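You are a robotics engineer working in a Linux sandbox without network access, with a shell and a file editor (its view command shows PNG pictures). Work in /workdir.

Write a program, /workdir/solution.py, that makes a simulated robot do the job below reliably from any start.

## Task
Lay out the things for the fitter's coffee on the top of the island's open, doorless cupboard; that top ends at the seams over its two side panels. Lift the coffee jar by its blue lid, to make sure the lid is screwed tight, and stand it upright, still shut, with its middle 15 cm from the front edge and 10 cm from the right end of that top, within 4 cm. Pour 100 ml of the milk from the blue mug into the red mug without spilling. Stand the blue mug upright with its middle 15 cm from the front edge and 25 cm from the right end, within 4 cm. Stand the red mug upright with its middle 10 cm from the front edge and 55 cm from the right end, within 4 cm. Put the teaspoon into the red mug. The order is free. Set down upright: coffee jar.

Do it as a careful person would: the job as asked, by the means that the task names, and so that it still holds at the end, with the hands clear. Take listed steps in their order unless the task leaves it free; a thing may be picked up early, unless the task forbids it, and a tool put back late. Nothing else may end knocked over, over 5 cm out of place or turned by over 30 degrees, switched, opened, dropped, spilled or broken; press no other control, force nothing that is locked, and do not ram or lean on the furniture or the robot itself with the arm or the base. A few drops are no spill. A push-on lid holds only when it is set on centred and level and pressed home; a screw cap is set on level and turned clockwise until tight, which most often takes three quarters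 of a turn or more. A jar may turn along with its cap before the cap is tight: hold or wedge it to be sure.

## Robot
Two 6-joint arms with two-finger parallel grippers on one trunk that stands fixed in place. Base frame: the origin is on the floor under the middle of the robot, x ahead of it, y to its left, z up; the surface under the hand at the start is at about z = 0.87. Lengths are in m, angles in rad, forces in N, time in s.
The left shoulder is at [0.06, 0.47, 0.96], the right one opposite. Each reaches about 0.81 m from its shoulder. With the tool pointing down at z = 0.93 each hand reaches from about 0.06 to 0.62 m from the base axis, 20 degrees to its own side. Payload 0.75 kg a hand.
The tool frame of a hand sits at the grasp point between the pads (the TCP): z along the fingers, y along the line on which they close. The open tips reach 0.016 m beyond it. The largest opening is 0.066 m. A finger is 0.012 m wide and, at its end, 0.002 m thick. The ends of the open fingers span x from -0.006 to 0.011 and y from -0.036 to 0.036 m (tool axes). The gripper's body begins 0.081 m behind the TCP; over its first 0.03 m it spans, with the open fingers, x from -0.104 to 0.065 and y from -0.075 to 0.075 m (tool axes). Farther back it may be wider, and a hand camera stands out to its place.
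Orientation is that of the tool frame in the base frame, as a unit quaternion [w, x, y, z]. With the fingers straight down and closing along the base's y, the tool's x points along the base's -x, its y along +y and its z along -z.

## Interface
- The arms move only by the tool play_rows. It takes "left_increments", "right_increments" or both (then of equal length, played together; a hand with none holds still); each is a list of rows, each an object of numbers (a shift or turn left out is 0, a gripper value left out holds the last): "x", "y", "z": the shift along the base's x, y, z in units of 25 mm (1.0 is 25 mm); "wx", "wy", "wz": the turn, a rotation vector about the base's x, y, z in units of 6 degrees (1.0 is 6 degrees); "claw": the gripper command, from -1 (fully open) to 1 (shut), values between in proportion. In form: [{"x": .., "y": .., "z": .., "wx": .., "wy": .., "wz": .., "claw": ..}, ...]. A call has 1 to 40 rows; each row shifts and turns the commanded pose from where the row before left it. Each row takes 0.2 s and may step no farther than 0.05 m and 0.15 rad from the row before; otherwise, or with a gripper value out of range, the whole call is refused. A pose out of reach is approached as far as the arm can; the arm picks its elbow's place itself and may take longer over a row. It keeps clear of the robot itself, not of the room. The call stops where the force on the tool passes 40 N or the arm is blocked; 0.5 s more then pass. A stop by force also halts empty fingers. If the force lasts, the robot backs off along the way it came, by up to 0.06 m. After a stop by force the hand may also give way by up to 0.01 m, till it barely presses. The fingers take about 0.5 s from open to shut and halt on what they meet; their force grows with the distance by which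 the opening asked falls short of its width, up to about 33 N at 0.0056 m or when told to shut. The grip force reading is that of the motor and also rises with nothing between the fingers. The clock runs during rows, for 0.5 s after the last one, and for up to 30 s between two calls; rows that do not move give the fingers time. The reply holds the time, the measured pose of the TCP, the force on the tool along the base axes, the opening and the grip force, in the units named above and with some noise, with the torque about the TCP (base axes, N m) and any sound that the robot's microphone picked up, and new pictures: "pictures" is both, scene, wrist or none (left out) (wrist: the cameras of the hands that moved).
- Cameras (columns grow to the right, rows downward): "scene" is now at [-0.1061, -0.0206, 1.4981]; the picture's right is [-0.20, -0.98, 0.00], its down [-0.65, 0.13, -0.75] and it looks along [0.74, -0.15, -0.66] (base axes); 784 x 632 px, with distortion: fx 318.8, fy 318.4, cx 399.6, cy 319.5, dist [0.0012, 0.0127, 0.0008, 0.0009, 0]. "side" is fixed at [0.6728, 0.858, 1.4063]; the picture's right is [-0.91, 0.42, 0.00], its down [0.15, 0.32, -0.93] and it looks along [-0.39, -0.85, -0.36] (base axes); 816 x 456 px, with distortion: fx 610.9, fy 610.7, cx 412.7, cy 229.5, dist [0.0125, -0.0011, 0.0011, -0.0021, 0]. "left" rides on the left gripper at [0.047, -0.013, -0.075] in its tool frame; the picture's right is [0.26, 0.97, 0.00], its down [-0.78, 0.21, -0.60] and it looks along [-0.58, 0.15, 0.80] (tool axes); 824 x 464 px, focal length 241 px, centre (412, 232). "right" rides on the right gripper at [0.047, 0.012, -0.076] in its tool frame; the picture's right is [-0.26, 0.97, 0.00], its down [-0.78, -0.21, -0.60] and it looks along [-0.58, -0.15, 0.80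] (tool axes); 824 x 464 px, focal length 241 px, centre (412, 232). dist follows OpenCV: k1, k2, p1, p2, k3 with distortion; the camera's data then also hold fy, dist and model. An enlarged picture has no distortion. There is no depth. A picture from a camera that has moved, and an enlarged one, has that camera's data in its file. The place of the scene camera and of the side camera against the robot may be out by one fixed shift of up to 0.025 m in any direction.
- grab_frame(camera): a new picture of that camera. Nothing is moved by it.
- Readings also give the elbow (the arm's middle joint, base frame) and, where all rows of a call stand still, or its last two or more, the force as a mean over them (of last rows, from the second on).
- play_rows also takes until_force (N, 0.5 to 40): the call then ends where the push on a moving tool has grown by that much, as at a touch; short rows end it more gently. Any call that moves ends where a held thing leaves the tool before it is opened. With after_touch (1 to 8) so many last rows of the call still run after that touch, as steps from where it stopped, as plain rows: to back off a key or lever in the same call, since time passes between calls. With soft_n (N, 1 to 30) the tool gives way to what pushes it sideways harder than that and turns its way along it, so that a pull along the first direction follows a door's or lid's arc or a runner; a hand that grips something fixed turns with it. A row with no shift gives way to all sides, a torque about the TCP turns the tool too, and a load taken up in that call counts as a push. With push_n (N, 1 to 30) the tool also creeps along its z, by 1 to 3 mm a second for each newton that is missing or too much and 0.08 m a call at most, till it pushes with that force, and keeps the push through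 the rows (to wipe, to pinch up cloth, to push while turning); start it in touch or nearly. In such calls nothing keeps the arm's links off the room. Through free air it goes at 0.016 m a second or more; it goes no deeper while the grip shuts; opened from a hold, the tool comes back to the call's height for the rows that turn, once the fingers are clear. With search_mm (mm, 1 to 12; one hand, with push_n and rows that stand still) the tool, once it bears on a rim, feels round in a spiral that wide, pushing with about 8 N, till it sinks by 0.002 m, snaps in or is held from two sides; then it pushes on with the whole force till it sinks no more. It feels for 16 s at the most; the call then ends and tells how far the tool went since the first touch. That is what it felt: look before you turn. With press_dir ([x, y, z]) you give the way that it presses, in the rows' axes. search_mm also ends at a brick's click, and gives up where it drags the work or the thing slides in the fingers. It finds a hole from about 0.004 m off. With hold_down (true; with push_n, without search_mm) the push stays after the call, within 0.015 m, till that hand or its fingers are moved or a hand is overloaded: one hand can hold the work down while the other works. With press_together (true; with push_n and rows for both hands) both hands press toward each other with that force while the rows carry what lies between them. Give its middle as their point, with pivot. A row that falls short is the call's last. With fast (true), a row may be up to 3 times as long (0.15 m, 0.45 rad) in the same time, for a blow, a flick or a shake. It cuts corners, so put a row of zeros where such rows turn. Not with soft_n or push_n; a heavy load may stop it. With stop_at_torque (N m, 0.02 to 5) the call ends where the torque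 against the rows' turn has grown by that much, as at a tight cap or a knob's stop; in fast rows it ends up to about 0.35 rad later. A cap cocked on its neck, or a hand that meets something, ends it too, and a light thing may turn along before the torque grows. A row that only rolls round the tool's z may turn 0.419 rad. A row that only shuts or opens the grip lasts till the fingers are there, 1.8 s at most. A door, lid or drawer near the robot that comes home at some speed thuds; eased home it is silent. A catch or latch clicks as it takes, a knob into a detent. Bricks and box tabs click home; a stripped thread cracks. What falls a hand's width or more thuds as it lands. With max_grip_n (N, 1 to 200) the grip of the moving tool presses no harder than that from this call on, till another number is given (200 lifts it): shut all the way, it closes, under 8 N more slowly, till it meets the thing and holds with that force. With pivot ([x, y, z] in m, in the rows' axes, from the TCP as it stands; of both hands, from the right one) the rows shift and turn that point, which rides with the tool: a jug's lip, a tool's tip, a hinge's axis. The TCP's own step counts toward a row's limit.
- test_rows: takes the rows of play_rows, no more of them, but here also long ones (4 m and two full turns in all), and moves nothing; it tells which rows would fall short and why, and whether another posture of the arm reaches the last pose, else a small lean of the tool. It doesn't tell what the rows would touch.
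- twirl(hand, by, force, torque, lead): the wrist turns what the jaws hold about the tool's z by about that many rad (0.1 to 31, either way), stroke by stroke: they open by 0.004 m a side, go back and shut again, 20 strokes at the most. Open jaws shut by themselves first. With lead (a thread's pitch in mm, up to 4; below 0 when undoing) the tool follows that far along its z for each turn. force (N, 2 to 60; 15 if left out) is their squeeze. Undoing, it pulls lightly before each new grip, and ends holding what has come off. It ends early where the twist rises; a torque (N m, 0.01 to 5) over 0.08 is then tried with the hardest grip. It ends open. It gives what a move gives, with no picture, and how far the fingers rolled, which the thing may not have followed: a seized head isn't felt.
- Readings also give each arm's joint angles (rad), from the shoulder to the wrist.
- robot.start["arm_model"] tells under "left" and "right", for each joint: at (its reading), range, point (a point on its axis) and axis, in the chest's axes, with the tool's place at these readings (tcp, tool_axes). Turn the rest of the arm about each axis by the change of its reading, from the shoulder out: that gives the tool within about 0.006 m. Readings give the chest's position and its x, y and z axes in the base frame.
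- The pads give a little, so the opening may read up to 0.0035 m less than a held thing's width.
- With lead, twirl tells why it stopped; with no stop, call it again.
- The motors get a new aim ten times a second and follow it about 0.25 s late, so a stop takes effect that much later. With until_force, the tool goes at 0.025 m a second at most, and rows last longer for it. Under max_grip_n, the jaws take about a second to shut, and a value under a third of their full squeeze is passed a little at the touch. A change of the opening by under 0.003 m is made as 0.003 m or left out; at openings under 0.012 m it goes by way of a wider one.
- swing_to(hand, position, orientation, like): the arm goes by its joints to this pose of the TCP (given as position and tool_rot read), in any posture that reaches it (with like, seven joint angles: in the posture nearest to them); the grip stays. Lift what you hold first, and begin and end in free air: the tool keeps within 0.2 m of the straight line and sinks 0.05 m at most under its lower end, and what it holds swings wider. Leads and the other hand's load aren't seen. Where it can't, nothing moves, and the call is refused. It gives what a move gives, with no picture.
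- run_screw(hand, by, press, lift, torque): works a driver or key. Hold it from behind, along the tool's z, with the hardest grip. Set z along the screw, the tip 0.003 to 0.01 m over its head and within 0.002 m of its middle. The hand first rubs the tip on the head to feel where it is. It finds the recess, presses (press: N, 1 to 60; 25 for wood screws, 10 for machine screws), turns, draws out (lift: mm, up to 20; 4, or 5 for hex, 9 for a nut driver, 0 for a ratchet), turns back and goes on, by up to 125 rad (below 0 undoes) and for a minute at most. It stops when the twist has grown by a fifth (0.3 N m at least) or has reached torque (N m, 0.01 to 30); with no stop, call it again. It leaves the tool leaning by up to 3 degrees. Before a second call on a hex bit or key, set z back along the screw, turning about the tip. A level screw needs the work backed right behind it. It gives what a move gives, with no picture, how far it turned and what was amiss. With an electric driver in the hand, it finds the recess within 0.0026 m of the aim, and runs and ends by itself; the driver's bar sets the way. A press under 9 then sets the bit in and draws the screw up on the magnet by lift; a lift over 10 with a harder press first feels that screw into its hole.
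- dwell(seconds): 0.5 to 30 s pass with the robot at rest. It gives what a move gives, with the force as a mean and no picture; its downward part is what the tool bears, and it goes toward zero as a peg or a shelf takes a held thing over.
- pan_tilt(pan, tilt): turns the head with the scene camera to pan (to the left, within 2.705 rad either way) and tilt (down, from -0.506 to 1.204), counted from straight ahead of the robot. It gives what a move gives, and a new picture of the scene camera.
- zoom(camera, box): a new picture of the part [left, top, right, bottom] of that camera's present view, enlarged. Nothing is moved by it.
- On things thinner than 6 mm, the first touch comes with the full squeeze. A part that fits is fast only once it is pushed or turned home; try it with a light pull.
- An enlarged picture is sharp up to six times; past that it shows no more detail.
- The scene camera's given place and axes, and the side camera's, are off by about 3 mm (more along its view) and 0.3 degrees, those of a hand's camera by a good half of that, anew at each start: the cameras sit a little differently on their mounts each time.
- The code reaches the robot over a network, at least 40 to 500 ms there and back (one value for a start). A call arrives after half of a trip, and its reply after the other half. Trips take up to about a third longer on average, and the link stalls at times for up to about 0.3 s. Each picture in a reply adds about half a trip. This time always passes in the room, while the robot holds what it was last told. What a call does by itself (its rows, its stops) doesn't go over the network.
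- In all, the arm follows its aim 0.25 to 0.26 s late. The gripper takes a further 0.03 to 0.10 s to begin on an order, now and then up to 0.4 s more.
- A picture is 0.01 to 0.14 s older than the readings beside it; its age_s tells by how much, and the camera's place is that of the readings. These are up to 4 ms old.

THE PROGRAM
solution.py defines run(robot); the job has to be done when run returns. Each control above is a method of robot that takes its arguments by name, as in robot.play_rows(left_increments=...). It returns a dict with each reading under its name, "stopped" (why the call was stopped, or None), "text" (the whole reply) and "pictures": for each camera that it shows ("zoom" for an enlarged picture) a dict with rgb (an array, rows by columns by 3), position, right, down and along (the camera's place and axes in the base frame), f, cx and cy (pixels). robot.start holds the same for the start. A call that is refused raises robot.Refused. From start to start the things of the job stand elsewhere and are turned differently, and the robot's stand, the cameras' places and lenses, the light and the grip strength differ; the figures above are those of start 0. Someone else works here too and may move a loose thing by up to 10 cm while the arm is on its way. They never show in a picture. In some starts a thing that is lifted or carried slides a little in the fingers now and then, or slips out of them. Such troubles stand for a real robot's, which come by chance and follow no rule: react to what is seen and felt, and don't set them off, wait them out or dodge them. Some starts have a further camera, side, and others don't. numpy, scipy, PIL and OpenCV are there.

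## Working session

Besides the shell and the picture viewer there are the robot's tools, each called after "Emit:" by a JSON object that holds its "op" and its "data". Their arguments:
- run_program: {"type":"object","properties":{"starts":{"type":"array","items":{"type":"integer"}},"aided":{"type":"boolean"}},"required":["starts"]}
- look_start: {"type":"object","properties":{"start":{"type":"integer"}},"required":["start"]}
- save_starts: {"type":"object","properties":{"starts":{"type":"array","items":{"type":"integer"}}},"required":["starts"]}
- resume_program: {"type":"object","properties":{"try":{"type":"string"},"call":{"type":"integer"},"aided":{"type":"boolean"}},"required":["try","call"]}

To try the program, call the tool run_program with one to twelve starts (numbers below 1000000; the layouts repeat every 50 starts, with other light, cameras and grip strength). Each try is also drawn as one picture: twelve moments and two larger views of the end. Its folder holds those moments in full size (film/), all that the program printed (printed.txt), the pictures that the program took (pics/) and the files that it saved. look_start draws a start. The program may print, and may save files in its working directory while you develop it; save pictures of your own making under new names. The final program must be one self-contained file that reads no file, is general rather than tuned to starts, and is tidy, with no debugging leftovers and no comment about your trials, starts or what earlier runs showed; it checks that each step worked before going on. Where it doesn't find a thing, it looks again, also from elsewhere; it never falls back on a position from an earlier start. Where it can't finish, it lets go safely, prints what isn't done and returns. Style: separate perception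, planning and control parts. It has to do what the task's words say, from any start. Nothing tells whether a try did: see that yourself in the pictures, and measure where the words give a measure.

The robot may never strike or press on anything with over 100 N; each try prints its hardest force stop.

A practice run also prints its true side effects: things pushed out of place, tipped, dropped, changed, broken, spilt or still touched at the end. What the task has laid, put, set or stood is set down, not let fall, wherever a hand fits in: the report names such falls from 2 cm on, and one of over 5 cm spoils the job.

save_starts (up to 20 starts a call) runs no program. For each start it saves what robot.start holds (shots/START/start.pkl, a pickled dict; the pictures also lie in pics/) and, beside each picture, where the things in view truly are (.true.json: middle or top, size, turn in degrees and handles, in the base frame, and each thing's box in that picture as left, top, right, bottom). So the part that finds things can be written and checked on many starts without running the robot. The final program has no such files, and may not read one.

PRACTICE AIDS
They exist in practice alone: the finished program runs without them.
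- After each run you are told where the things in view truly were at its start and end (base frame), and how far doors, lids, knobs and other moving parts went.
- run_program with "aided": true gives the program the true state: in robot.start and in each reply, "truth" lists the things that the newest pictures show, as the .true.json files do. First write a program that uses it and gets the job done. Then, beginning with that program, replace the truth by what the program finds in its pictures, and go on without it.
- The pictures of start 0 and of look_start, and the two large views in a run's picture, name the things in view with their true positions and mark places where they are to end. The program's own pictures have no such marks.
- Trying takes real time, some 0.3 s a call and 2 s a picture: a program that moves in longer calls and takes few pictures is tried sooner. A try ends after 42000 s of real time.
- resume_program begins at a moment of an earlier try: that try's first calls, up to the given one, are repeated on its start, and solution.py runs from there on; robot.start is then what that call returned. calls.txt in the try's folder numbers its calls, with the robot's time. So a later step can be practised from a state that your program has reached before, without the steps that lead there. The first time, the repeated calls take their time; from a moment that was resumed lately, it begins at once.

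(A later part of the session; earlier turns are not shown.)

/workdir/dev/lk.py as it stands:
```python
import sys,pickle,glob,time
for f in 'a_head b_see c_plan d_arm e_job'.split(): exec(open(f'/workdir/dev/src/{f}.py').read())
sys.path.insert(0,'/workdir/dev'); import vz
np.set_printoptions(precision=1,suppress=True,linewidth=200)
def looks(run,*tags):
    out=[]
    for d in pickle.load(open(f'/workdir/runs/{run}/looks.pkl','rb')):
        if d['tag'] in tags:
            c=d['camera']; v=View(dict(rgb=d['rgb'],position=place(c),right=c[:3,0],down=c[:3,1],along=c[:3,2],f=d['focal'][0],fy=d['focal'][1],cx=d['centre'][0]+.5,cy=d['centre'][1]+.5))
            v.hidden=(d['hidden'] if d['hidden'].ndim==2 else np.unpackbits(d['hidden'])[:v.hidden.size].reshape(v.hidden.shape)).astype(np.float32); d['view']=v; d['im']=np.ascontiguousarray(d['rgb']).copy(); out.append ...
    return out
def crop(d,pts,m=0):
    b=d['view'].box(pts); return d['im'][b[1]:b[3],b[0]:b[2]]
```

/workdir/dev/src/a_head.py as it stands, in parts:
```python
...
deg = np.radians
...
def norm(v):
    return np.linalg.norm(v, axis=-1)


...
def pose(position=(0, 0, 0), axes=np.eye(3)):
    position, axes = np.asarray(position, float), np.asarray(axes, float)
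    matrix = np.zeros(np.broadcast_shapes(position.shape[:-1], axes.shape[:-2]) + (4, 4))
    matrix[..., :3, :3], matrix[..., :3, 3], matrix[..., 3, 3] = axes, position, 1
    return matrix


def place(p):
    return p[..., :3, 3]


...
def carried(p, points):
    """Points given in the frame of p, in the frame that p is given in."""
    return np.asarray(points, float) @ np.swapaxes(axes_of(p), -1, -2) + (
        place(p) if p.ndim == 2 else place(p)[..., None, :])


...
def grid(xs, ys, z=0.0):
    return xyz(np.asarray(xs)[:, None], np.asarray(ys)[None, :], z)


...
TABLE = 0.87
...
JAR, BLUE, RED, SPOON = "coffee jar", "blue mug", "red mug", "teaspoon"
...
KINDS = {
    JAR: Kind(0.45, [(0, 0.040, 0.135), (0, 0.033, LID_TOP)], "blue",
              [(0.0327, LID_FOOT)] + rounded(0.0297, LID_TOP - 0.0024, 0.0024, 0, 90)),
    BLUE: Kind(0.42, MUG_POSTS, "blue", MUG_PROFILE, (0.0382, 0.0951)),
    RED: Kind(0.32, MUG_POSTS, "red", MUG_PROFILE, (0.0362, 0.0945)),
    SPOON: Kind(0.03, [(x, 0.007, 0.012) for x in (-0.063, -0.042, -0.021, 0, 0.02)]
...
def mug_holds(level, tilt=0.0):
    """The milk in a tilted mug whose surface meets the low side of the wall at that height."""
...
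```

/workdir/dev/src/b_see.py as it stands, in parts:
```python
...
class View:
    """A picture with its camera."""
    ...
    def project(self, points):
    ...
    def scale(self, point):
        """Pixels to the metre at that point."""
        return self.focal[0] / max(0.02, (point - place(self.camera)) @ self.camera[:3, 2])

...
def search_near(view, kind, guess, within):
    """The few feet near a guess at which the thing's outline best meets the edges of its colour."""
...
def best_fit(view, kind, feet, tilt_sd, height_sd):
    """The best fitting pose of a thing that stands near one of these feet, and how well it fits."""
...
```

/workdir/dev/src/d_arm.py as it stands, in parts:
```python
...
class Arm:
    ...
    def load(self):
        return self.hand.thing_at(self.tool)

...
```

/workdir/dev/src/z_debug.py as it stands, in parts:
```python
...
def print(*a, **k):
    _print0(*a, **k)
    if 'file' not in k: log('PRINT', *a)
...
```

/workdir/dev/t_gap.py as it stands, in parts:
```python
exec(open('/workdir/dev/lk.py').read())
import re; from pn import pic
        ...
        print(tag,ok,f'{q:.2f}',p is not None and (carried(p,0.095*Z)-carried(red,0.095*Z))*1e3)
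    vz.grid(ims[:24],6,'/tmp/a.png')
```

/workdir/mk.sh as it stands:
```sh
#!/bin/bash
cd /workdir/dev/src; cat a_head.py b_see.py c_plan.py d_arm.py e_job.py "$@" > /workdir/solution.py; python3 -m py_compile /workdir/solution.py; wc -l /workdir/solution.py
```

Emit:
{"op": "run_program", "data": {"starts": [42,43,44,45,46,47,48,49,407,431]}}

```text
start 42: the program ran to its end; ended at 613 s after 362 calls; force stops 0; side effects: none; picture: runs/044_start42/film.png
truly, at the start (base frame, m): coffee jar middle [0.455, -0.104, 0.951], turned -41.0 degrees; island open cupboard top top [0.45, -0.075, 0.87], turned -90.0 degrees; mug middle [0.525, 0.126, 0.917], turned -11.0 degrees; mug middle [0.452, 0.02, 0.917], turned 180.0 degrees; teaspoon middle [0.338, -0.065, 0.877], turned 108.0 degrees; lid middle [0.455, -0.104, 1.023], turned -41.0 degrees; tool battery middle [0.586, 0.448, 0.908], turned -86.0 degrees; battery two release catch middle [0.592, 0.391, 0.908], turned to -0.0 degrees (shut 0.0, open 12.0)
truly, at the end (base frame, m): coffee jar middle [0.455, -0.303, 0.951], turned -55.0 degrees; island open cupboard top top [0.45, -0.075, 0.87], turned -90.0 degrees; mug middle [0.461, -0.158, 0.917], turned -47.0 degrees; mug middle [0.399, 0.147, 0.917], turned 175.0 degrees; teaspoon middle [0.409, 0.125, 0.94], turned 62.0 degrees; lid middle [0.455, -0.303, 1.023], turned -55.0 degrees; tool battery middle [0.586, 0.448, 0.908], turned -86.0 degrees; battery two release catch middle [0.592, 0.391, 0.908], turned to -0.0 degrees (shut 0.0, open 12.0); last cleat screw middle [0.62, 0.64, 0.926], slid to 0.0 (shut 0.0, open 0.018)
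truly, parts that move: battery two release catch turns from 0 (shut) to 12 (open) degrees: -0 at the start, -0 to -0 on the way, -0 at the end; last cleat screw slides from 0 (shut) to 18 (open) mm: 0 at the start, 0 to 0 on the way, 0 at the end; cordless drill trigger slides from 0 (shut) to 9 (open) mm: -0 at the start, -0 to -0 on the way, -0 at the end; cordless drill chuck turns from 0 (shut) to 360 (open) degrees: -0 at the start, -0 to -0 on the way, -0 at the end
While laying the spoon ready: the teaspoon is not where it was seen.
While putting the spoon into the red mug: the spoon has rolled over in the fingers.
While putting the spoon into the red mug: the fingers missed the teaspoon or have it askew.
While putting the spoon into the red mug: the spoon has rolled over in the fingers.
While putting the spoon into the red mug: the spoon has rolled over in the fingers.
While putting the spoon into the red mug: the spoon has rolled over in the fingers.
The coffee things are laid out.

start 43: the program ran to its end; ended at 374 s after 225 calls; force stops 0; side effects: none; picture: runs/044_start43/film.png
truly, at the start (base frame, m): coffee jar middle [0.51, -0.14, 0.951], turned -3.0 degrees; island open cupboard top top [0.4, -0.075, 0.87], turned -90.0 degrees; mug middle [0.444, 0.173, 0.917], turned -5.0 degrees; mug middle [0.453, -0.001, 0.917], turned -33.0 degrees; teaspoon middle [0.278, -0.114, 0.877], turned -89.0 degrees; lid middle [0.51, -0.14, 1.023], turned -4.0 degrees
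truly, at the end (base frame, m): coffee jar middle [0.407, -0.301, 0.951], turned -17.0 degrees; island open cupboard top top [0.4, -0.075, 0.87], turned -90.0 degrees; mug middle [0.404, -0.165, 0.917], turned -102.0 degrees; mug middle [0.352, 0.146, 0.917], turned 72.0 degrees; teaspoon middle [0.361, 0.12, 0.938], turned 150.0 degrees; lid middle [0.407, -0.301, 1.023], turned -17.0 degrees; tool battery middle [0.536, 0.448, 0.908], turned -86.0 degrees; battery two release catch middle [0.542, 0.391, 0.908], turned to -0.0 degrees (shut 0.0, open 12.0); long spirit level middle [0.599, -0.511, 0.898], turned 92.0 degrees
truly, parts that move: battery two release catch turns from 0 (shut) to 12 (open) degrees: -0 at the start, -0 to -0 on the way, -0 at the end; cordless drill chuck turns from 0 (shut) to 360 (open) degrees: -0 at the start, -0 to -0 on the way, -0 at the end; cordless drill trigger slides from 0 (shut) to 9 (open) mm: -0 at the start, -0 to -0 on the way, -0 at the end; middle cleat screw slides from 0 (shut) to 18 (open) mm: 0 at the start, 0 to 0 on the way, 0 at the end
While standing the red mug in its place: the red mug is not where it was seen.
The coffee things are laid out.

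start 44: the program ran to its end; ended at 380 s after 210 calls; force stops 0; side effects: none; picture: runs/044_start44/film.png
truly, at the start (base frame, m): coffee jar middle [0.498, -0.298, 0.951], turned -112.0 degrees; island open cupboard top top [0.4, -0.075, 0.87], turned -90.0 degrees; mug middle [0.45, 0.203, 0.917], turned 96.0 degrees; mug middle [0.411, 0.016, 0.917], turned 103.0 degrees; teaspoon middle [0.39, -0.18, 0.877], turned 149.0 degrees; tool battery middle [0.536, 0.448, 0.908], turned -86.0 degrees; battery two release catch middle [0.542, 0.391, 0.908], turned to -0.0 degrees (shut 0.0, open 12.0); last cleat screw middle [0.57, 0.64, 0.926], slid to 0.0 (shut 0.0, open 0.018)
truly, at the end (base frame, m): coffee jar middle [0.405, -0.301, 0.951], turned -113.0 degrees; island open cupboard top top [0.4, -0.075, 0.87], turned -90.0 degrees; mug middle [0.41, -0.164, 0.917], turned -77.0 degrees; mug middle [0.364, 0.149, 0.917], turned 102.0 degrees; teaspoon middle [0.388, 0.133, 0.939], turned 159.0 degrees; lid middle [0.405, -0.301, 1.023], turned -113.0 degrees; tool battery middle [0.536, 0.448, 0.908], turned -86.0 degrees; battery two release catch middle [0.542, 0.391, 0.908], turned to -0.0 degrees (shut 0.0, open 12.0); last cleat screw middle [0.57, 0.64, 0.926], slid to 0.0 (shut 0.0, open 0.018); long spirit level middle [0.599, -0.511, 0.898], turned 92.0 degrees
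truly, parts that move: battery two release catch turns from 0 (shut) to 12 (open) degrees: -0 at the start, -0 to -0 on the way, -0 at the end; last cleat screw slides from 0 (shut) to 18 (open) mm: 0 at the start, 0 to 0 on the way, 0 at the end; cordless drill trigger slides from 0 (shut) to 9 (open) mm: -0 at the start, -0 to -0 on the way, -0 at the end; cordless drill chuck turns from 0 (shut) to 360 (open) degrees: -0 at the start, -0 to -0 on the way, -0 at the end
While standing the red mug in its place: the red mug has to be taken in another way.
The coffee things are laid out.

start 45: the program ran to its end; ended at 314 s after 177 calls; force stops 0; side effects: none; picture: runs/044_start45/film.png
truly, at the start (base frame, m): coffee jar middle [0.498, -0.316, 0.951], turned 170.0 degrees; island open cupboard top top [0.4, -0.125, 0.87], turned -90.0 degrees; mug middle [0.446, 0.118, 0.917], turned 95.0 degrees; mug middle [0.467, -0.022, 0.917], turned 85.0 degrees; teaspoon middle [0.34, -0.131, 0.877], turned 18.0 degrees; lid middle [0.498, -0.316, 1.023], turned 170.0 degrees; tool battery middle [0.536, 0.398, 0.908], turned -86.0 degrees; battery two release catch middle [0.542, 0.341, 0.908], turned to -0.0 degrees (shut 0.0, open 12.0); last cleat screw middle [0.57, 0.59, 0.926], slid to 0.0 (shut 0.0, open 0.018)
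truly, at the end (base frame, m): coffee jar middle [0.403, -0.35, 0.951], turned 171.0 degrees; island open cupboard top top [0.4, -0.125, 0.87], turned -90.0 degrees; mug middle [0.402, -0.209, 0.917], turned -101.0 degrees; mug middle [0.355, 0.11, 0.917], turned 92.0 degrees; teaspoon middle [0.354, 0.115, 0.941], turned -86.0 degrees; lid middle [0.403, -0.35, 1.023], turned 171.0 degrees; tool battery middle [0.536, 0.398, 0.908], turned -86.0 degrees; last cleat screw middle [0.57, 0.59, 0.926], slid to 0.0 (shut 0.0, open 0.018); battery two release catch middle [0.542, 0.341, 0.908], turned to -0.0 degrees (shut 0.0, open 12.0); long spirit level middle [0.599, -0.561, 0.898], turned 92.0 degrees; middle cleat screw middle [0.57, 0.71, 0.926], slid to 0.0 (shut 0.0, open 0.018)
truly, parts that move: battery two release catch turns from 0 (shut) to 12 (open) degrees: -0 at the start, -0 to -0 on the way, -0 at the end; last cleat screw slides from 0 (shut) to 18 (open) mm: 0 at the start, 0 to 0 on the way, 0 at the end; middle cleat screw slides from 0 (shut) to 18 (open) mm: 0 at the start, 0 to 0 on the way, 0 at the end; cordless drill trigger slides from 0 (shut) to 9 (open) mm: -0 at the start, -0 to -0 on the way, -0 at the end; cordless drill chuck turns from 0 (shut) to 360 (open) degrees: -0 at the start, -0 to -0 on the way, -0 at the end
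While standing the red mug in its place: something was moved.
The coffee things are laid out.

start 46: the program ran to its end; ended at 514 s after 281 calls; force stops 0; side effects: none; picture: runs/044_start46/film.png
truly, at the start (base frame, m): coffee jar middle [0.454, -0.234, 0.951], turned 128.0 degrees; island open cupboard top top [0.4, -0.075, 0.87], turned -90.0 degrees; mug middle [0.429, 0.145, 0.917], turned -65.0 degrees; mug middle [0.423, -0.007, 0.917], turned 153.0 degrees; teaspoon middle [0.299, -0.228, 0.877], turned -99.0 degrees; lid middle [0.454, -0.234, 1.023], turned 128.0 degrees; tool battery middle [0.536, 0.448, 0.908], turned -86.0 degrees; battery two release catch middle [0.542, 0.391, 0.908], turned to -0.0 degrees (shut 0.0, open 12.0)
truly, at the end (base frame, m): coffee jar middle [0.402, -0.302, 0.951], turned 125.0 degrees; island open cupboard top top [0.4, -0.075, 0.87], turned -90.0 degrees; mug middle [0.411, -0.159, 0.917], turned -86.0 degrees; mug middle [0.348, 0.153, 0.917], turned 150.0 degrees; teaspoon middle [0.385, 0.146, 0.94], turned 161.0 degrees; lid middle [0.402, -0.302, 1.023], turned 125.0 degrees; tool battery middle [0.536, 0.448, 0.908], turned -86.0 degrees; battery two release catch middle [0.542, 0.391, 0.908], turned to -0.0 degrees (shut 0.0, open 12.0); last cleat screw middle [0.57, 0.64, 0.926], slid to 0.0 (shut 0.0, open 0.018); long spirit level middle [0.599, -0.511, 0.898], turned 92.0 degrees
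truly, parts that move: battery two release catch turns from 0 (shut) to 12 (open) degrees: -0 at the start, -0 to -0 on the way, -0 at the end; last cleat screw slides from 0 (shut) to 18 (open) mm: 0 at the start, 0 to 0 on the way, 0 at the end; cordless drill chuck turns from 0 (shut) to 360 (open) degrees: -0 at the start, -0 to -0 on the way, -0 at the end; cordless drill trigger slides from 0 (shut) to 9 (open) mm: -0 at the start, -0 to -0 on the way, -0 at the end
While laying the spoon ready: the fingers missed the teaspoon or have it askew.
While laying the spoon ready: the fingers missed the teaspoon or have it askew.
While putting the spoon into the red mug: the spoon has rolled over in the fingers.
The coffee things are laid out.

start 47: the program ran to its end; ended at 672 s after 347 calls; force stops 1, the hardest at 40 N; side effects: none; picture: runs/044_start47/film.png
truly, at the start (base frame, m): coffee jar middle [0.551, -0.323, 0.951], turned -106.0 degrees; island open cupboard top top [0.45, -0.125, 0.87], turned -90.0 degrees; mug middle [0.482, 0.152, 0.917], turned 103.0 degrees; mug middle [0.482, -0.04, 0.917], turned 83.0 degrees; teaspoon middle [0.376, -0.235, 0.877], turned -160.0 degrees; lid middle [0.551, -0.323, 1.023], turned -106.0 degrees; tool battery middle [0.586, 0.398, 0.908], turned -86.0 degrees; battery two release catch middle [0.592, 0.341, 0.908], turned to -0.0 degrees (shut 0.0, open 12.0); last cleat screw middle [0.62, 0.59, 0.926], slid to 0.0 (shut 0.0, open 0.018)
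truly, at the end (base frame, m): coffee jar middle [0.457, -0.351, 0.951], turned -105.0 degrees; island open cupboard top top [0.45, -0.125, 0.87], turned -90.0 degrees; mug middle [0.461, -0.212, 0.917], turned -90.0 degrees; mug middle [0.407, 0.105, 0.917], turned 71.0 degrees; teaspoon middle [0.4, 0.106, 0.94], turned -82.0 degrees; lid middle [0.457, -0.351, 1.023], turned -105.0 degrees; tool battery middle [0.586, 0.398, 0.908], turned -86.0 degrees; last cleat screw middle [0.62, 0.59, 0.926], slid to 0.0 (shut 0.0, open 0.018); battery two release catch middle [0.592, 0.341, 0.908], turned to -0.0 degrees (shut 0.0, open 12.0)
truly, parts that move: battery two release catch turns from 0 (shut) to 12 (open) degrees: -0 at the start, -0 to -0 on the way, -0 at the end; last cleat screw slides from 0 (shut) to 18 (open) mm: 0 at the start, 0 to 0 on the way, 0 at the end; cordless drill trigger slides from 0 (shut) to 9 (open) mm: -0 at the start, -0 to -0 on the way, -0 at the end; cordless drill chuck turns from 0 (shut) to 360 (open) degrees: -0 at the start, -0 to -0 on the way, -0 at the end
While standing the red mug in its place: there is no clear way for the red mug.
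While freeing the left arm: the left arm stopped: stopped in row 1 (left hand): the force on the tool passed its limit at 40 N (the readings are from after the stop); the commanded pose is now the measured one.
While laying the spoon ready: the teaspoon is not where it was seen.
While putting the spoon into the red mug: the spoon has rolled over in the fingers.
While putting the spoon into the red mug: the spoon has rolled over in the fingers.
While putting the spoon into the red mug: the fingers missed the teaspoon or have it askew.
While putting the spoon into the red mug: the teaspoon slipped out of the fingers.
The coffee things are laid out.

start 48: the program ran to its end; ended at 337 s after 214 calls; force stops 0; side effects: none; picture: runs/044_start48/film.png
truly, at the start (base frame, m): coffee jar middle [0.488, -0.154, 0.951], turned -101.0 degrees; island open cupboard top top [0.45, -0.075, 0.87], turned -90.0 degrees; mug middle [0.485, 0.2, 0.917], turned -125.0 degrees; mug middle [0.504, 0.015, 0.917], turned -29.0 degrees; teaspoon middle [0.363, -0.05, 0.877], turned -106.0 degrees; lid middle [0.488, -0.154, 1.023], turned -101.0 degrees; tool battery middle [0.586, 0.448, 0.908], turned -86.0 degrees; battery two release catch middle [0.592, 0.391, 0.908], turned to -0.0 degrees (shut 0.0, open 12.0); last cleat screw middle [0.62, 0.64, 0.926], slid to 0.0 (shut 0.0, open 0.018)
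truly, at the end (base frame, m): coffee jar middle [0.452, -0.3, 0.951], turned -115.0 degrees; island open cupboard top top [0.45, -0.075, 0.87], turned -90.0 degrees; mug middle [0.458, -0.16, 0.917], turned -88.0 degrees; mug middle [0.399, 0.157, 0.917], turned 73.0 degrees; teaspoon middle [0.412, 0.139, 0.939], turned 162.0 degrees; lid middle [0.452, -0.3, 1.023], turned -115.0 degrees; tool battery middle [0.586, 0.448, 0.908], turned -86.0 degrees; battery two release catch middle [0.592, 0.391, 0.908], turned to -0.0 degrees (shut 0.0, open 12.0); last cleat screw middle [0.62, 0.64, 0.926], slid to 0.0 (shut 0.0, open 0.018)
truly, parts that move: battery two release catch turns from 0 (shut) to 12 (open) degrees: -0 at the start, -0 to -0 on the way, -0 at the end; last cleat screw slides from 0 (shut) to 18 (open) mm: 0 at the start, 0 to 0 on the way, 0 at the end; cordless drill chuck turns from 0 (shut) to 360 (open) degrees: -0 at the start, -0 to -0 on the way, -0 at the end; cordless drill trigger slides from 0 (shut) to 9 (open) mm: -0 at the start, -0 to -0 on the way, -0 at the end
The coffee things are laid out.

start 49: the program ran to its end; ended at 530 s after 264 calls; force stops 0; side effects: none; picture: runs/044_start49/film.png
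truly, at the start (base frame, m): coffee jar middle [0.438, -0.338, 0.951], turned -111.0 degrees; island open cupboard top top [0.35, -0.125, 0.87], turned -90.0 degrees; mug middle [0.375, 0.128, 0.917], turned -161.0 degrees; mug middle [0.39, -0.052, 0.917], turned -148.0 degrees; teaspoon middle [0.247, -0.221, 0.877], turned -68.0 degrees; lid middle [0.438, -0.338, 1.023], turned -111.0 degrees; tool battery middle [0.486, 0.398, 0.908], turned -86.0 degrees; battery two release catch middle [0.492, 0.341, 0.908], turned to -0.0 degrees (shut 0.0, open 12.0); last cleat screw middle [0.52, 0.59, 0.926], slid to 0.0 (shut 0.0, open 0.018); middle cleat screw middle [0.52, 0.71, 0.926], slid to 0.0 (shut 0.0, open 0.018); cordless drill middle [0.602, 0.419, 0.903], turned -86.0 degrees; cordless drill trigger middle [0.614, 0.391, 0.902], slid to -0.0 (shut 0.0, open 0.009)
truly, at the end (base frame, m): coffee jar middle [0.357, -0.352, 0.951], turned -112.0 degrees; island open cupboard top top [0.35, -0.125, 0.87], turned -90.0 degrees; mug middle [0.361, -0.21, 0.917], turned -84.0 degrees; mug middle [0.303, 0.096, 0.917], turned -166.0 degrees; teaspoon middle [0.317, 0.121, 0.94], turned -94.0 degrees; lid middle [0.357, -0.352, 1.023], turned -112.0 degrees; tool battery middle [0.486, 0.398, 0.908], turned -86.0 degrees; last cleat screw middle [0.52, 0.59, 0.926], slid to 0.0 (shut 0.0, open 0.018); battery two release catch middle [0.492, 0.341, 0.908], turned to -0.0 degrees (shut 0.0, open 12.0); long spirit level middle [0.549, -0.561, 0.898], turned 92.0 degrees; middle cleat screw middle [0.52, 0.71, 0.926], slid to 0.0 (shut 0.0, open 0.018); cordless drill middle [0.602, 0.419, 0.903], turned -86.0 degrees; cordless drill trigger middle [0.614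, 0.391, 0.902], slid to -0.0 (shut 0.0, open 0.009); cleat panel middle [0.56, 0.71, 0.889], turned -90.0 degrees
truly, parts that move: battery two release catch turns from 0 (shut) to 12 (open) degrees: -0 at the start, -0 to -0 on the way, -0 at the end; last cleat screw slides from 0 (shut) to 18 (open) mm: 0 at the start, 0 to 0 on the way, 0 at the end; middle cleat screw slides from 0 (shut) to 18 (open) mm: 0 at the start, 0 to 0 on the way, 0 at the end; cordless drill trigger slides from 0 (shut) to 9 (open) mm: -0 at the start, -0 to -0 on the way, -0 at the end; cordless drill chuck turns from 0 (shut) to 360 (open) degrees: -0 at the start, -0 to -0 on the way, -0 at the end
While laying the spoon ready: the teaspoon is not where it was seen.
While putting the spoon into the red mug: the spoon has rolled over in the fingers.
The coffee things are laid out.

start 407: the program ran to its end; ended at 375 s after 225 calls; force stops 0; side effects: none; picture: runs/044_start407/film.png
truly, at the start (base frame, m): coffee jar middle [0.537, -0.135, 0.951], turned 133.0 degrees; island open cupboard top top [0.45, -0.075, 0.87], turned -90.0 degrees; mug middle [0.507, 0.162, 0.917], turned 106.0 degrees; mug middle [0.51, 0.012, 0.917], turned 129.0 degrees; teaspoon middle [0.377, -0.134, 0.877], turned 92.0 degrees; tool battery middle [0.586, 0.448, 0.908], turned -86.0 degrees; battery two release catch middle [0.592, 0.391, 0.908], turned to -0.0 degrees (shut 0.0, open 12.0); last cleat screw middle [0.62, 0.64, 0.926], slid to 0.0 (shut 0.0, open 0.018)
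truly, at the end (base frame, m): coffee jar middle [0.451, -0.298, 0.951], turned 116.0 degrees; island open cupboard top top [0.45, -0.075, 0.87], turned -90.0 degrees; mug middle [0.461, -0.16, 0.917], turned -53.0 degrees; mug middle [0.402, 0.158, 0.917], turned 105.0 degrees; teaspoon middle [0.426, 0.142, 0.939], turned 179.0 degrees; lid middle [0.451, -0.298, 1.023], turned 116.0 degrees; tool battery middle [0.586, 0.448, 0.908], turned -86.0 degrees; battery two release catch middle [0.592, 0.391, 0.908], turned to -0.0 degrees (shut 0.0, open 12.0)
truly, parts that move: battery two release catch turns from 0 (shut) to 12 (open) degrees: -0 at the start, -0 to -0 on the way, -0 at the end; last cleat screw slides from 0 (shut) to 18 (open) mm: 0 at the start, 0 to 0 on the way, 0 at the end; cordless drill trigger slides from 0 (shut) to 9 (open) mm: -0 at the start, -0 to -0 on the way, -0 at the end; cordless drill chuck turns from 0 (shut) to 360 (open) degrees: -0 at the start, -0 to -0 on the way, -0 at the end
While lifting the jar and standing it in its place: the coffee jar has to be taken in another way.
While putting the spoon into the red mug: the teaspoon slipped out of the fingers.
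The coffee things are laid out.

start 431: the program ran to its end; ended at 425 s after 222 calls; force stops 0; side effects: none; picture: runs/044_start431/film.png
truly, at the start (base frame, m): coffee jar middle [0.541, -0.187, 0.951], turned 180.0 degrees; island open cupboard top top [0.45, -0.025, 0.87], turned -90.0 degrees; mug middle [0.46, 0.25, 0.917], turned -16.0 degrees; mug middle [0.409, 0.058, 0.917], turned 135.0 degrees; teaspoon middle [0.42, -0.109, 0.877], turned 78.0 degrees; lid middle [0.541, -0.187, 1.023], turned 180.0 degrees
truly, at the end (base frame, m): coffee jar middle [0.457, -0.253, 0.951], turned -179.0 degrees; island open cupboard top top [0.45, -0.025, 0.87], turned -90.0 degrees; mug middle [0.462, -0.107, 0.917], turned -15.0 degrees; mug middle [0.403, 0.204, 0.917], turned 139.0 degrees; teaspoon middle [0.437, 0.194, 0.94], turned 169.0 degrees; lid middle [0.457, -0.253, 1.023], turned -179.0 degrees; tool battery middle [0.586, 0.498, 0.908], turned -86.0 degrees; battery two release catch middle [0.592, 0.441, 0.908], turned to -0.0 degrees (shut 0.0, open 12.0)
truly, parts that move: battery two release catch turns from 0 (shut) to 12 (open) degrees: -0 at the start, -0 to -0 on the way, -0 at the end; cordless drill trigger slides from 0 (shut) to 9 (open) mm: -0 at the start, -0 to -0 on the way, -0 at the end; cordless drill chuck turns from 0 (shut) to 360 (open) degrees: -0 at the start, -0 to -0 on the way, -0 at the end; last cleat screw slides from 0 (shut) to 18 (open) mm: 0 at the start, 0 to 0 on the way, 0 at the end
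The coffee things are laid out.
```

```bash
cd /workdir; cat > /tmp/fin3.py <<'E'
exec(open('/workdir/dev/lk.py').read())
from multiprocessing import Pool
D={42:((.45,-.075),(.455,-.303),(.461,-.158,-47),(.399,.147,175),(.409,.125,.94)),
43:((.4,-.075),(.407,-.301),(.404,-.165,-102),(.352,.146,72),(.361,.12,.938)),
44:((.4,-.075),(.405,-.301),(.41,-.164,-77),(.364,.149,102),(.388,.133,.939)),
45:((.4,-.125),(.403,-.35),(.402,-.209,-101),(.355,.11,92),(.354,.115,.941)),
46:((.4,-.075),(.402,-.302),(.411,-.159,-86),(.348,.153,150),(.385,.146,.94)),
47:((.45,-.125),(.457,-.351),(.461,-.212,-90),(.407,.105,71),(.4,.106,.94)),
48:((.45,-.075),(.452,-.3),(.458,-.16,-88),(.399,.157,73),(.412,.139,.939)),
49:((.35,-.125),(.357,-.352),(.361,-.21,-84),(.303,.096,-166),(.317,.121,.94)),
407:((.45,-.075),(.451,-.298),(.461,-.16,-53),(.402,.158,105),(.426,.142,.939)),
431:((.45,-.025),(.457,-.253),(.462,-.107,-15),(.403,.204,139),(.437,.194,.94))}
def one(s):
    c,j,b,r,sp=D[s]
    o=np.array(c)-(.15,.33); ax=lambda m:np.array(m[:2])-0.019*np.array([np.cos(deg(m[2])),np.sin(deg(m[2]))])
    e=[norm(np.array(j)-o-(.15,.10))]+[max(norm(np.array(m[:2])-o-g),norm(ax(m)-o-g)) for m,g in((b,(.15,.25)),(r,(.10,.55)))]
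    pics=sorted(glob.glob(f'/workdir/runs/044_start{s}/pics/*zoom.png'),key=lambda f:int(f.split('/')[-1].split('_')[0]))
    red=pose(np.r_[ax(r),TABLE]); out=[]
    for f in pics:
        v=View(vz.load(f[:-4]))
        if v.scale(place(red))<1800: continue
        head=place(v.camera)[2]>1.4
        uv=v.project(carried(red,[[0,0,.05]]))[0]
        if not (abs(uv/v.size-.5)<.25).all(): continue
        p,fit=best_fit(v,KINDS[RED],search_near(v,KINDS[RED],red,0.04),*( (0.003,0.02) if head else (0.06,0.02)))
        if fit<0.4: continue
        lv,pl=(milk_level_from_afar if head else milk_level_from_above)(v,p)
        if pl>0.45: out.append(f"{f.split('/')[-1].split('_')[0]}{'H' if head else 'h'} {mug_holds(lv):.0f}({pl:.1f})")
    im=vz.load(pics[-1][:-4])['rgb']; h,w=im.shape[:2]; im=im[int(.22*h):int(.78*h)].copy(); cv2.putText(im,str(s),(10,40),0,1.2,(255,255,0),3)
    return f"{s} mm off {np.round(np.array(e)*1e3)} spoon from axis {round(norm(np.array(sp[:2])-ax(r))*1e3)} ml "+' '.join(out),im
with Pool(4) as P: R=P.map(one,D)
for t,_ in R: print(t)
vz.grid([i for _,i in R],3,'/tmp/a.png',230)
E
python3 /tmp/fin3.py
```

```text
42 mm off [ 5. 11. 18.] spoon from axis 22 ml 189H 106(0.7) 401H 111(0.7)
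43 mm off [ 8. 12. 18.] spoon from axis 17 ml 185H 100(0.7) 187h 99(0.8) 255H 108(0.7) 257h 106(1.0)
44 mm off [ 6. 13. 23.] spoon from axis 20 ml 172H 104(0.8) 175h 105(0.7) 241H 108(0.7) 243h 117(0.5)
45 mm off [ 6. 16. 16.] spoon from axis 24 ml 135H 97(0.8) 205H 105(0.7) 207h 108(0.9)
46 mm off [ 4. 18. 15.] spoon from axis 21 ml 226H 107(0.7) 317H 113(0.7)
47 mm off [ 8. 16. 12.] spoon from axis 19 ml 209H 100(0.7) 212h 101(0.8) 388H 106(0.7) 390h 117(1.0)
48 mm off [ 5. 16. 12.] spoon from axis 19 ml 176H 106(0.7) 178h 106(1.2) 245H 112(0.7)
49 mm off [ 8. 17. 22.] spoon from axis 21 ml 210H 103(0.7) 213h 101(0.9) 218h 101(0.6) 301H 108(0.7) 304h 113(1.0)
407 mm off [ 7. 12. 13.] spoon from axis 19 ml 171H 106(0.7) 255H 112(0.7)
431 mm off [ 7. 12. 18.] spoon from axis 20 ml 189H 106(0.6) 256H 112(0.6)
```

View /tmp/a.png

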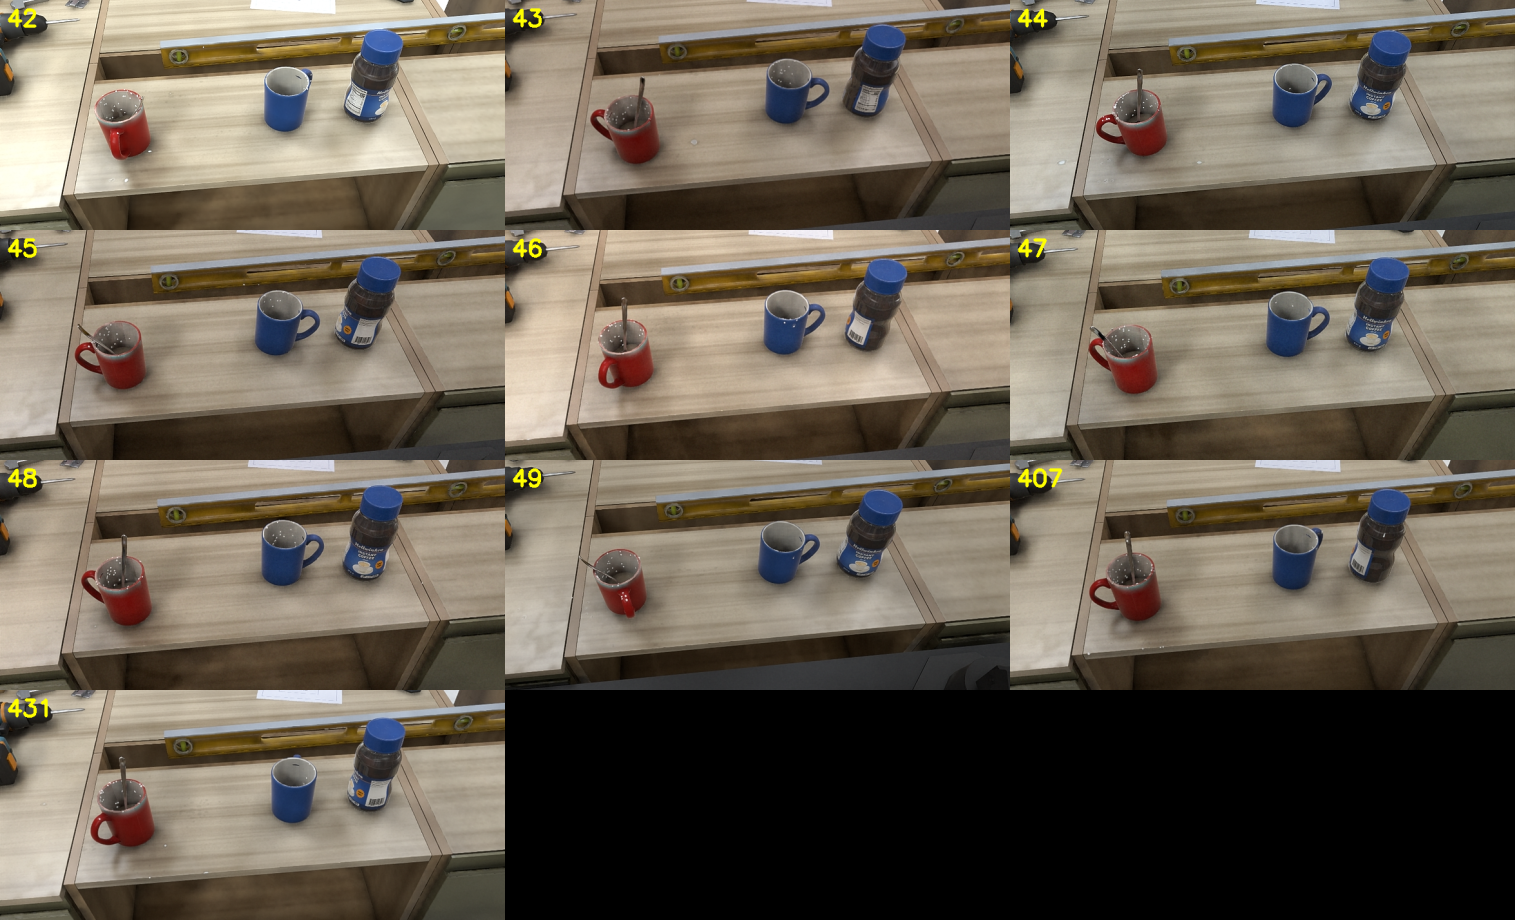

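View /workdir/runs/044_start47/film.png

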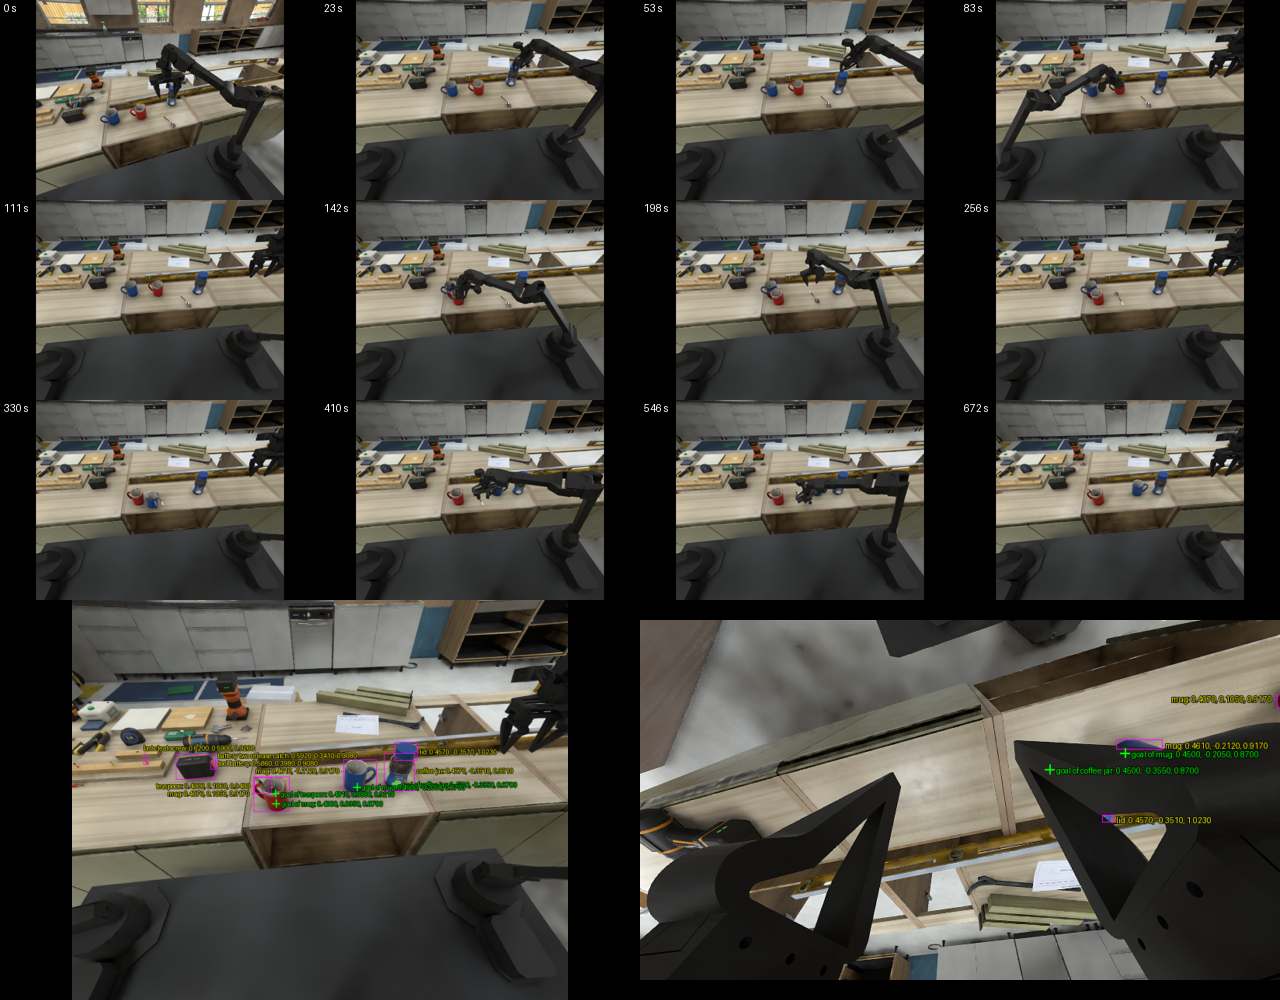

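```bash
cd /workdir; ./mk.sh z_debug.py
```

```text
2335 /workdir/solution.py
```

Emit:
{"op": "run_program", "data": {"starts": [42,46,47,49], "aided": true}}

```text
start 42: the program ran to its end; ended at 402 s after 233 calls; force stops 0; side effects: none; picture: runs/045_start42/film.png
truly, at the start (base frame, m): coffee jar middle [0.455, -0.104, 0.951], turned -41.0 degrees; island open cupboard top top [0.45, -0.075, 0.87], turned -90.0 degrees; mug middle [0.525, 0.126, 0.917], turned -11.0 degrees; mug middle [0.452, 0.02, 0.917], turned 180.0 degrees; teaspoon middle [0.338, -0.065, 0.877], turned 108.0 degrees; lid middle [0.455, -0.104, 1.023], turned -41.0 degrees; tool battery middle [0.586, 0.448, 0.908], turned -86.0 degrees; battery two release catch middle [0.592, 0.391, 0.908], turned to -0.0 degrees (shut 0.0, open 12.0)
truly, at the end (base frame, m): coffee jar middle [0.457, -0.299, 0.951], turned -56.0 degrees; island open cupboard top top [0.45, -0.075, 0.87], turned -90.0 degrees; mug middle [0.457, -0.16, 0.917], turned -87.0 degrees; mug middle [0.397, 0.154, 0.917], turned 164.0 degrees; teaspoon middle [0.435, 0.145, 0.94], turned 163.0 degrees; lid middle [0.457, -0.299, 1.023], turned -56.0 degrees; tool battery middle [0.586, 0.448, 0.908], turned -86.0 degrees; battery two release catch middle [0.592, 0.391, 0.908], turned to -0.0 degrees (shut 0.0, open 12.0); last cleat screw middle [0.62, 0.64, 0.926], slid to 0.0 (shut 0.0, open 0.018)
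truly, parts that move: battery two release catch turns from 0 (shut) to 12 (open) degrees: -0 at the start, -0 to -0 on the way, -0 at the end; last cleat screw slides from 0 (shut) to 18 (open) mm: 0 at the start, 0 to 0 on the way, 0 at the end; cordless drill trigger slides from 0 (shut) to 9 (open) mm: -0 at the start, -0 to -0 on the way, -0 at the end; cordless drill chuck turns from 0 (shut) to 360 (open) degrees: -0 at the start, -0 to -0 on the way, -0 at the end
While standing the red mug in its place: something was moved.
The coffee things are laid out.

start 46: the program ran to its end; ended at 398 s after 223 calls; force stops 0; side effects: none; picture: runs/045_start46/film.png
truly, at the start (base frame, m): coffee jar middle [0.454, -0.234, 0.951], turned 128.0 degrees; island open cupboard top top [0.4, -0.075, 0.87], turned -90.0 degrees; mug middle [0.429, 0.145, 0.917], turned -65.0 degrees; mug middle [0.423, -0.007, 0.917], turned 153.0 degrees; teaspoon middle [0.299, -0.228, 0.877], turned -99.0 degrees; lid middle [0.454, -0.234, 1.023], turned 128.0 degrees; tool battery middle [0.536, 0.448, 0.908], turned -86.0 degrees; battery two release catch middle [0.542, 0.391, 0.908], turned to -0.0 degrees (shut 0.0, open 12.0)
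truly, at the end (base frame, m): coffee jar middle [0.401, -0.299, 0.951], turned 132.0 degrees; island open cupboard top top [0.4, -0.075, 0.87], turned -90.0 degrees; mug middle [0.406, -0.159, 0.917], turned -93.0 degrees; mug middle [0.347, 0.156, 0.917], turned 134.0 degrees; teaspoon middle [0.381, 0.146, 0.94], turned 171.0 degrees; lid middle [0.401, -0.299, 1.023], turned 132.0 degrees; tool battery middle [0.536, 0.448, 0.908], turned -86.0 degrees; battery two release catch middle [0.542, 0.391, 0.908], turned to -0.0 degrees (shut 0.0, open 12.0); last cleat screw middle [0.57, 0.64, 0.926], slid to 0.0 (shut 0.0, open 0.018); long spirit level middle [0.599, -0.511, 0.898], turned 92.0 degrees
truly, parts that move: battery two release catch turns from 0 (shut) to 12 (open) degrees: -0 at the start, -0 to -0 on the way, -0 at the end; last cleat screw slides from 0 (shut) to 18 (open) mm: 0 at the start, 0 to 0 on the way, 0 at the end; cordless drill chuck turns from 0 (shut) to 360 (open) degrees: -0 at the start, -0 to -0 on the way, -0 at the end; cordless drill trigger slides from 0 (shut) to 9 (open) mm: -0 at the start, -0 to -0 on the way, -0 at the end
While standing the red mug in its place: the red mug is not where it was seen.
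The coffee things are laid out.

start 47: the program ran to its end; ended at 539 s after 290 calls; force stops 0; side effects: none; picture: runs/045_start47/film.png
truly, at the start (base frame, m): coffee jar middle [0.551, -0.323, 0.951], turned -106.0 degrees; island open cupboard top top [0.45, -0.125, 0.87], turned -90.0 degrees; mug middle [0.482, 0.152, 0.917], turned 103.0 degrees; mug middle [0.482, -0.04, 0.917], turned 83.0 degrees; teaspoon middle [0.376, -0.235, 0.877], turned -160.0 degrees; lid middle [0.551, -0.323, 1.023], turned -106.0 degrees; tool battery middle [0.586, 0.398, 0.908], turned -86.0 degrees; battery two release catch middle [0.592, 0.341, 0.908], turned to -0.0 degrees (shut 0.0, open 12.0); last cleat screw middle [0.62, 0.59, 0.926], slid to 0.0 (shut 0.0, open 0.018)
truly, at the end (base frame, m): coffee jar middle [0.458, -0.353, 0.951], turned -106.0 degrees; island open cupboard top top [0.45, -0.125, 0.87], turned -90.0 degrees; mug middle [0.458, -0.214, 0.917], turned -107.0 degrees; mug middle [0.401, 0.1, 0.917], turned 90.0 degrees; teaspoon middle [0.399, 0.102, 0.94], turned -88.0 degrees; lid middle [0.458, -0.353, 1.023], turned -106.0 degrees; tool battery middle [0.586, 0.398, 0.908], turned -86.0 degrees; last cleat screw middle [0.62, 0.59, 0.926], slid to 0.0 (shut 0.0, open 0.018); battery two release catch middle [0.592, 0.341, 0.908], turned to -0.0 degrees (shut 0.0, open 12.0)
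truly, parts that move: battery two release catch turns from 0 (shut) to 12 (open) degrees: -0 at the start, -0 to -0 on the way, -0 at the end; last cleat screw slides from 0 (shut) to 18 (open) mm: 0 at the start, 0 to 0 on the way, 0 at the end; cordless drill trigger slides from 0 (shut) to 9 (open) mm: -0 at the start, -0 to -0 on the way, -0 at the end; cordless drill chuck turns from 0 (shut) to 360 (open) degrees: -0 at the start, -0 to -0 on the way, -0 at the end
While standing the red mug in its place: the left hand is held up.
While laying the spoon ready: the spoon has rolled over in the fingers.
While putting the spoon into the red mug: the spoon has rolled over in the fingers.
The coffee things are laid out.

start 49: the program ran to its end; ended at 448 s after 219 calls; force stops 0; side effects: none; picture: runs/045_start49/film.png
truly, at the start (base frame, m): coffee jar middle [0.438, -0.338, 0.951], turned -111.0 degrees; island open cupboard top top [0.35, -0.125, 0.87], turned -90.0 degrees; mug middle [0.375, 0.128, 0.917], turned -161.0 degrees; mug middle [0.39, -0.052, 0.917], turned -148.0 degrees; teaspoon middle [0.247, -0.221, 0.877], turned -68.0 degrees; lid middle [0.438, -0.338, 1.023], turned -111.0 degrees; tool battery middle [0.486, 0.398, 0.908], turned -86.0 degrees; battery two release catch middle [0.492, 0.341, 0.908], turned to -0.0 degrees (shut 0.0, open 12.0); last cleat screw middle [0.52, 0.59, 0.926], slid to 0.0 (shut 0.0, open 0.018); middle cleat screw middle [0.52, 0.71, 0.926], slid to 0.0 (shut 0.0, open 0.018); cordless drill middle [0.602, 0.419, 0.903], turned -86.0 degrees; cordless drill trigger middle [0.614, 0.391, 0.902], slid to -0.0 (shut 0.0, open 0.009)
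truly, at the end (base frame, m): coffee jar middle [0.353, -0.353, 0.951], turned -114.0 degrees; island open cupboard top top [0.35, -0.125, 0.87], turned -90.0 degrees; mug middle [0.364, -0.213, 0.917], turned -73.0 degrees; mug middle [0.303, 0.092, 0.917], turned -172.0 degrees; teaspoon middle [0.315, 0.114, 0.939], turned -84.0 degrees; lid middle [0.353, -0.353, 1.023], turned -114.0 degrees; tool battery middle [0.486, 0.398, 0.908], turned -86.0 degrees; last cleat screw middle [0.52, 0.59, 0.926], slid to 0.0 (shut 0.0, open 0.018); battery two release catch middle [0.492, 0.341, 0.908], turned to -0.0 degrees (shut 0.0, open 12.0); long spirit level middle [0.549, -0.561, 0.898], turned 92.0 degrees; middle cleat screw middle [0.52, 0.71, 0.926], slid to 0.0 (shut 0.0, open 0.018); cordless drill middle [0.602, 0.419, 0.903], turned -86.0 degrees; cleat panel middle [0.56, 0.71, 0.889], turned -90.0 degrees; cordless drill trigger middle [0.614, 0.391, 0.902], slid to -0.0 (shut 0.0, open 0.009)
truly, parts that move: battery two release catch turns from 0 (shut) to 12 (open) degrees: -0 at the start, -0 to -0 on the way, -0 at the end; last cleat screw slides from 0 (shut) to 18 (open) mm: 0 at the start, 0 to 0 on the way, 0 at the end; middle cleat screw slides from 0 (shut) to 18 (open) mm: 0 at the start, 0 to 0 on the way, 0 at the end; cordless drill trigger slides from 0 (shut) to 9 (open) mm: -0 at the start, -0 to -0 on the way, -0 at the end; cordless drill chuck turns from 0 (shut) to 360 (open) degrees: -0 at the start, -0 to -0 on the way, -0 at the end
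The coffee things are laid out.
```

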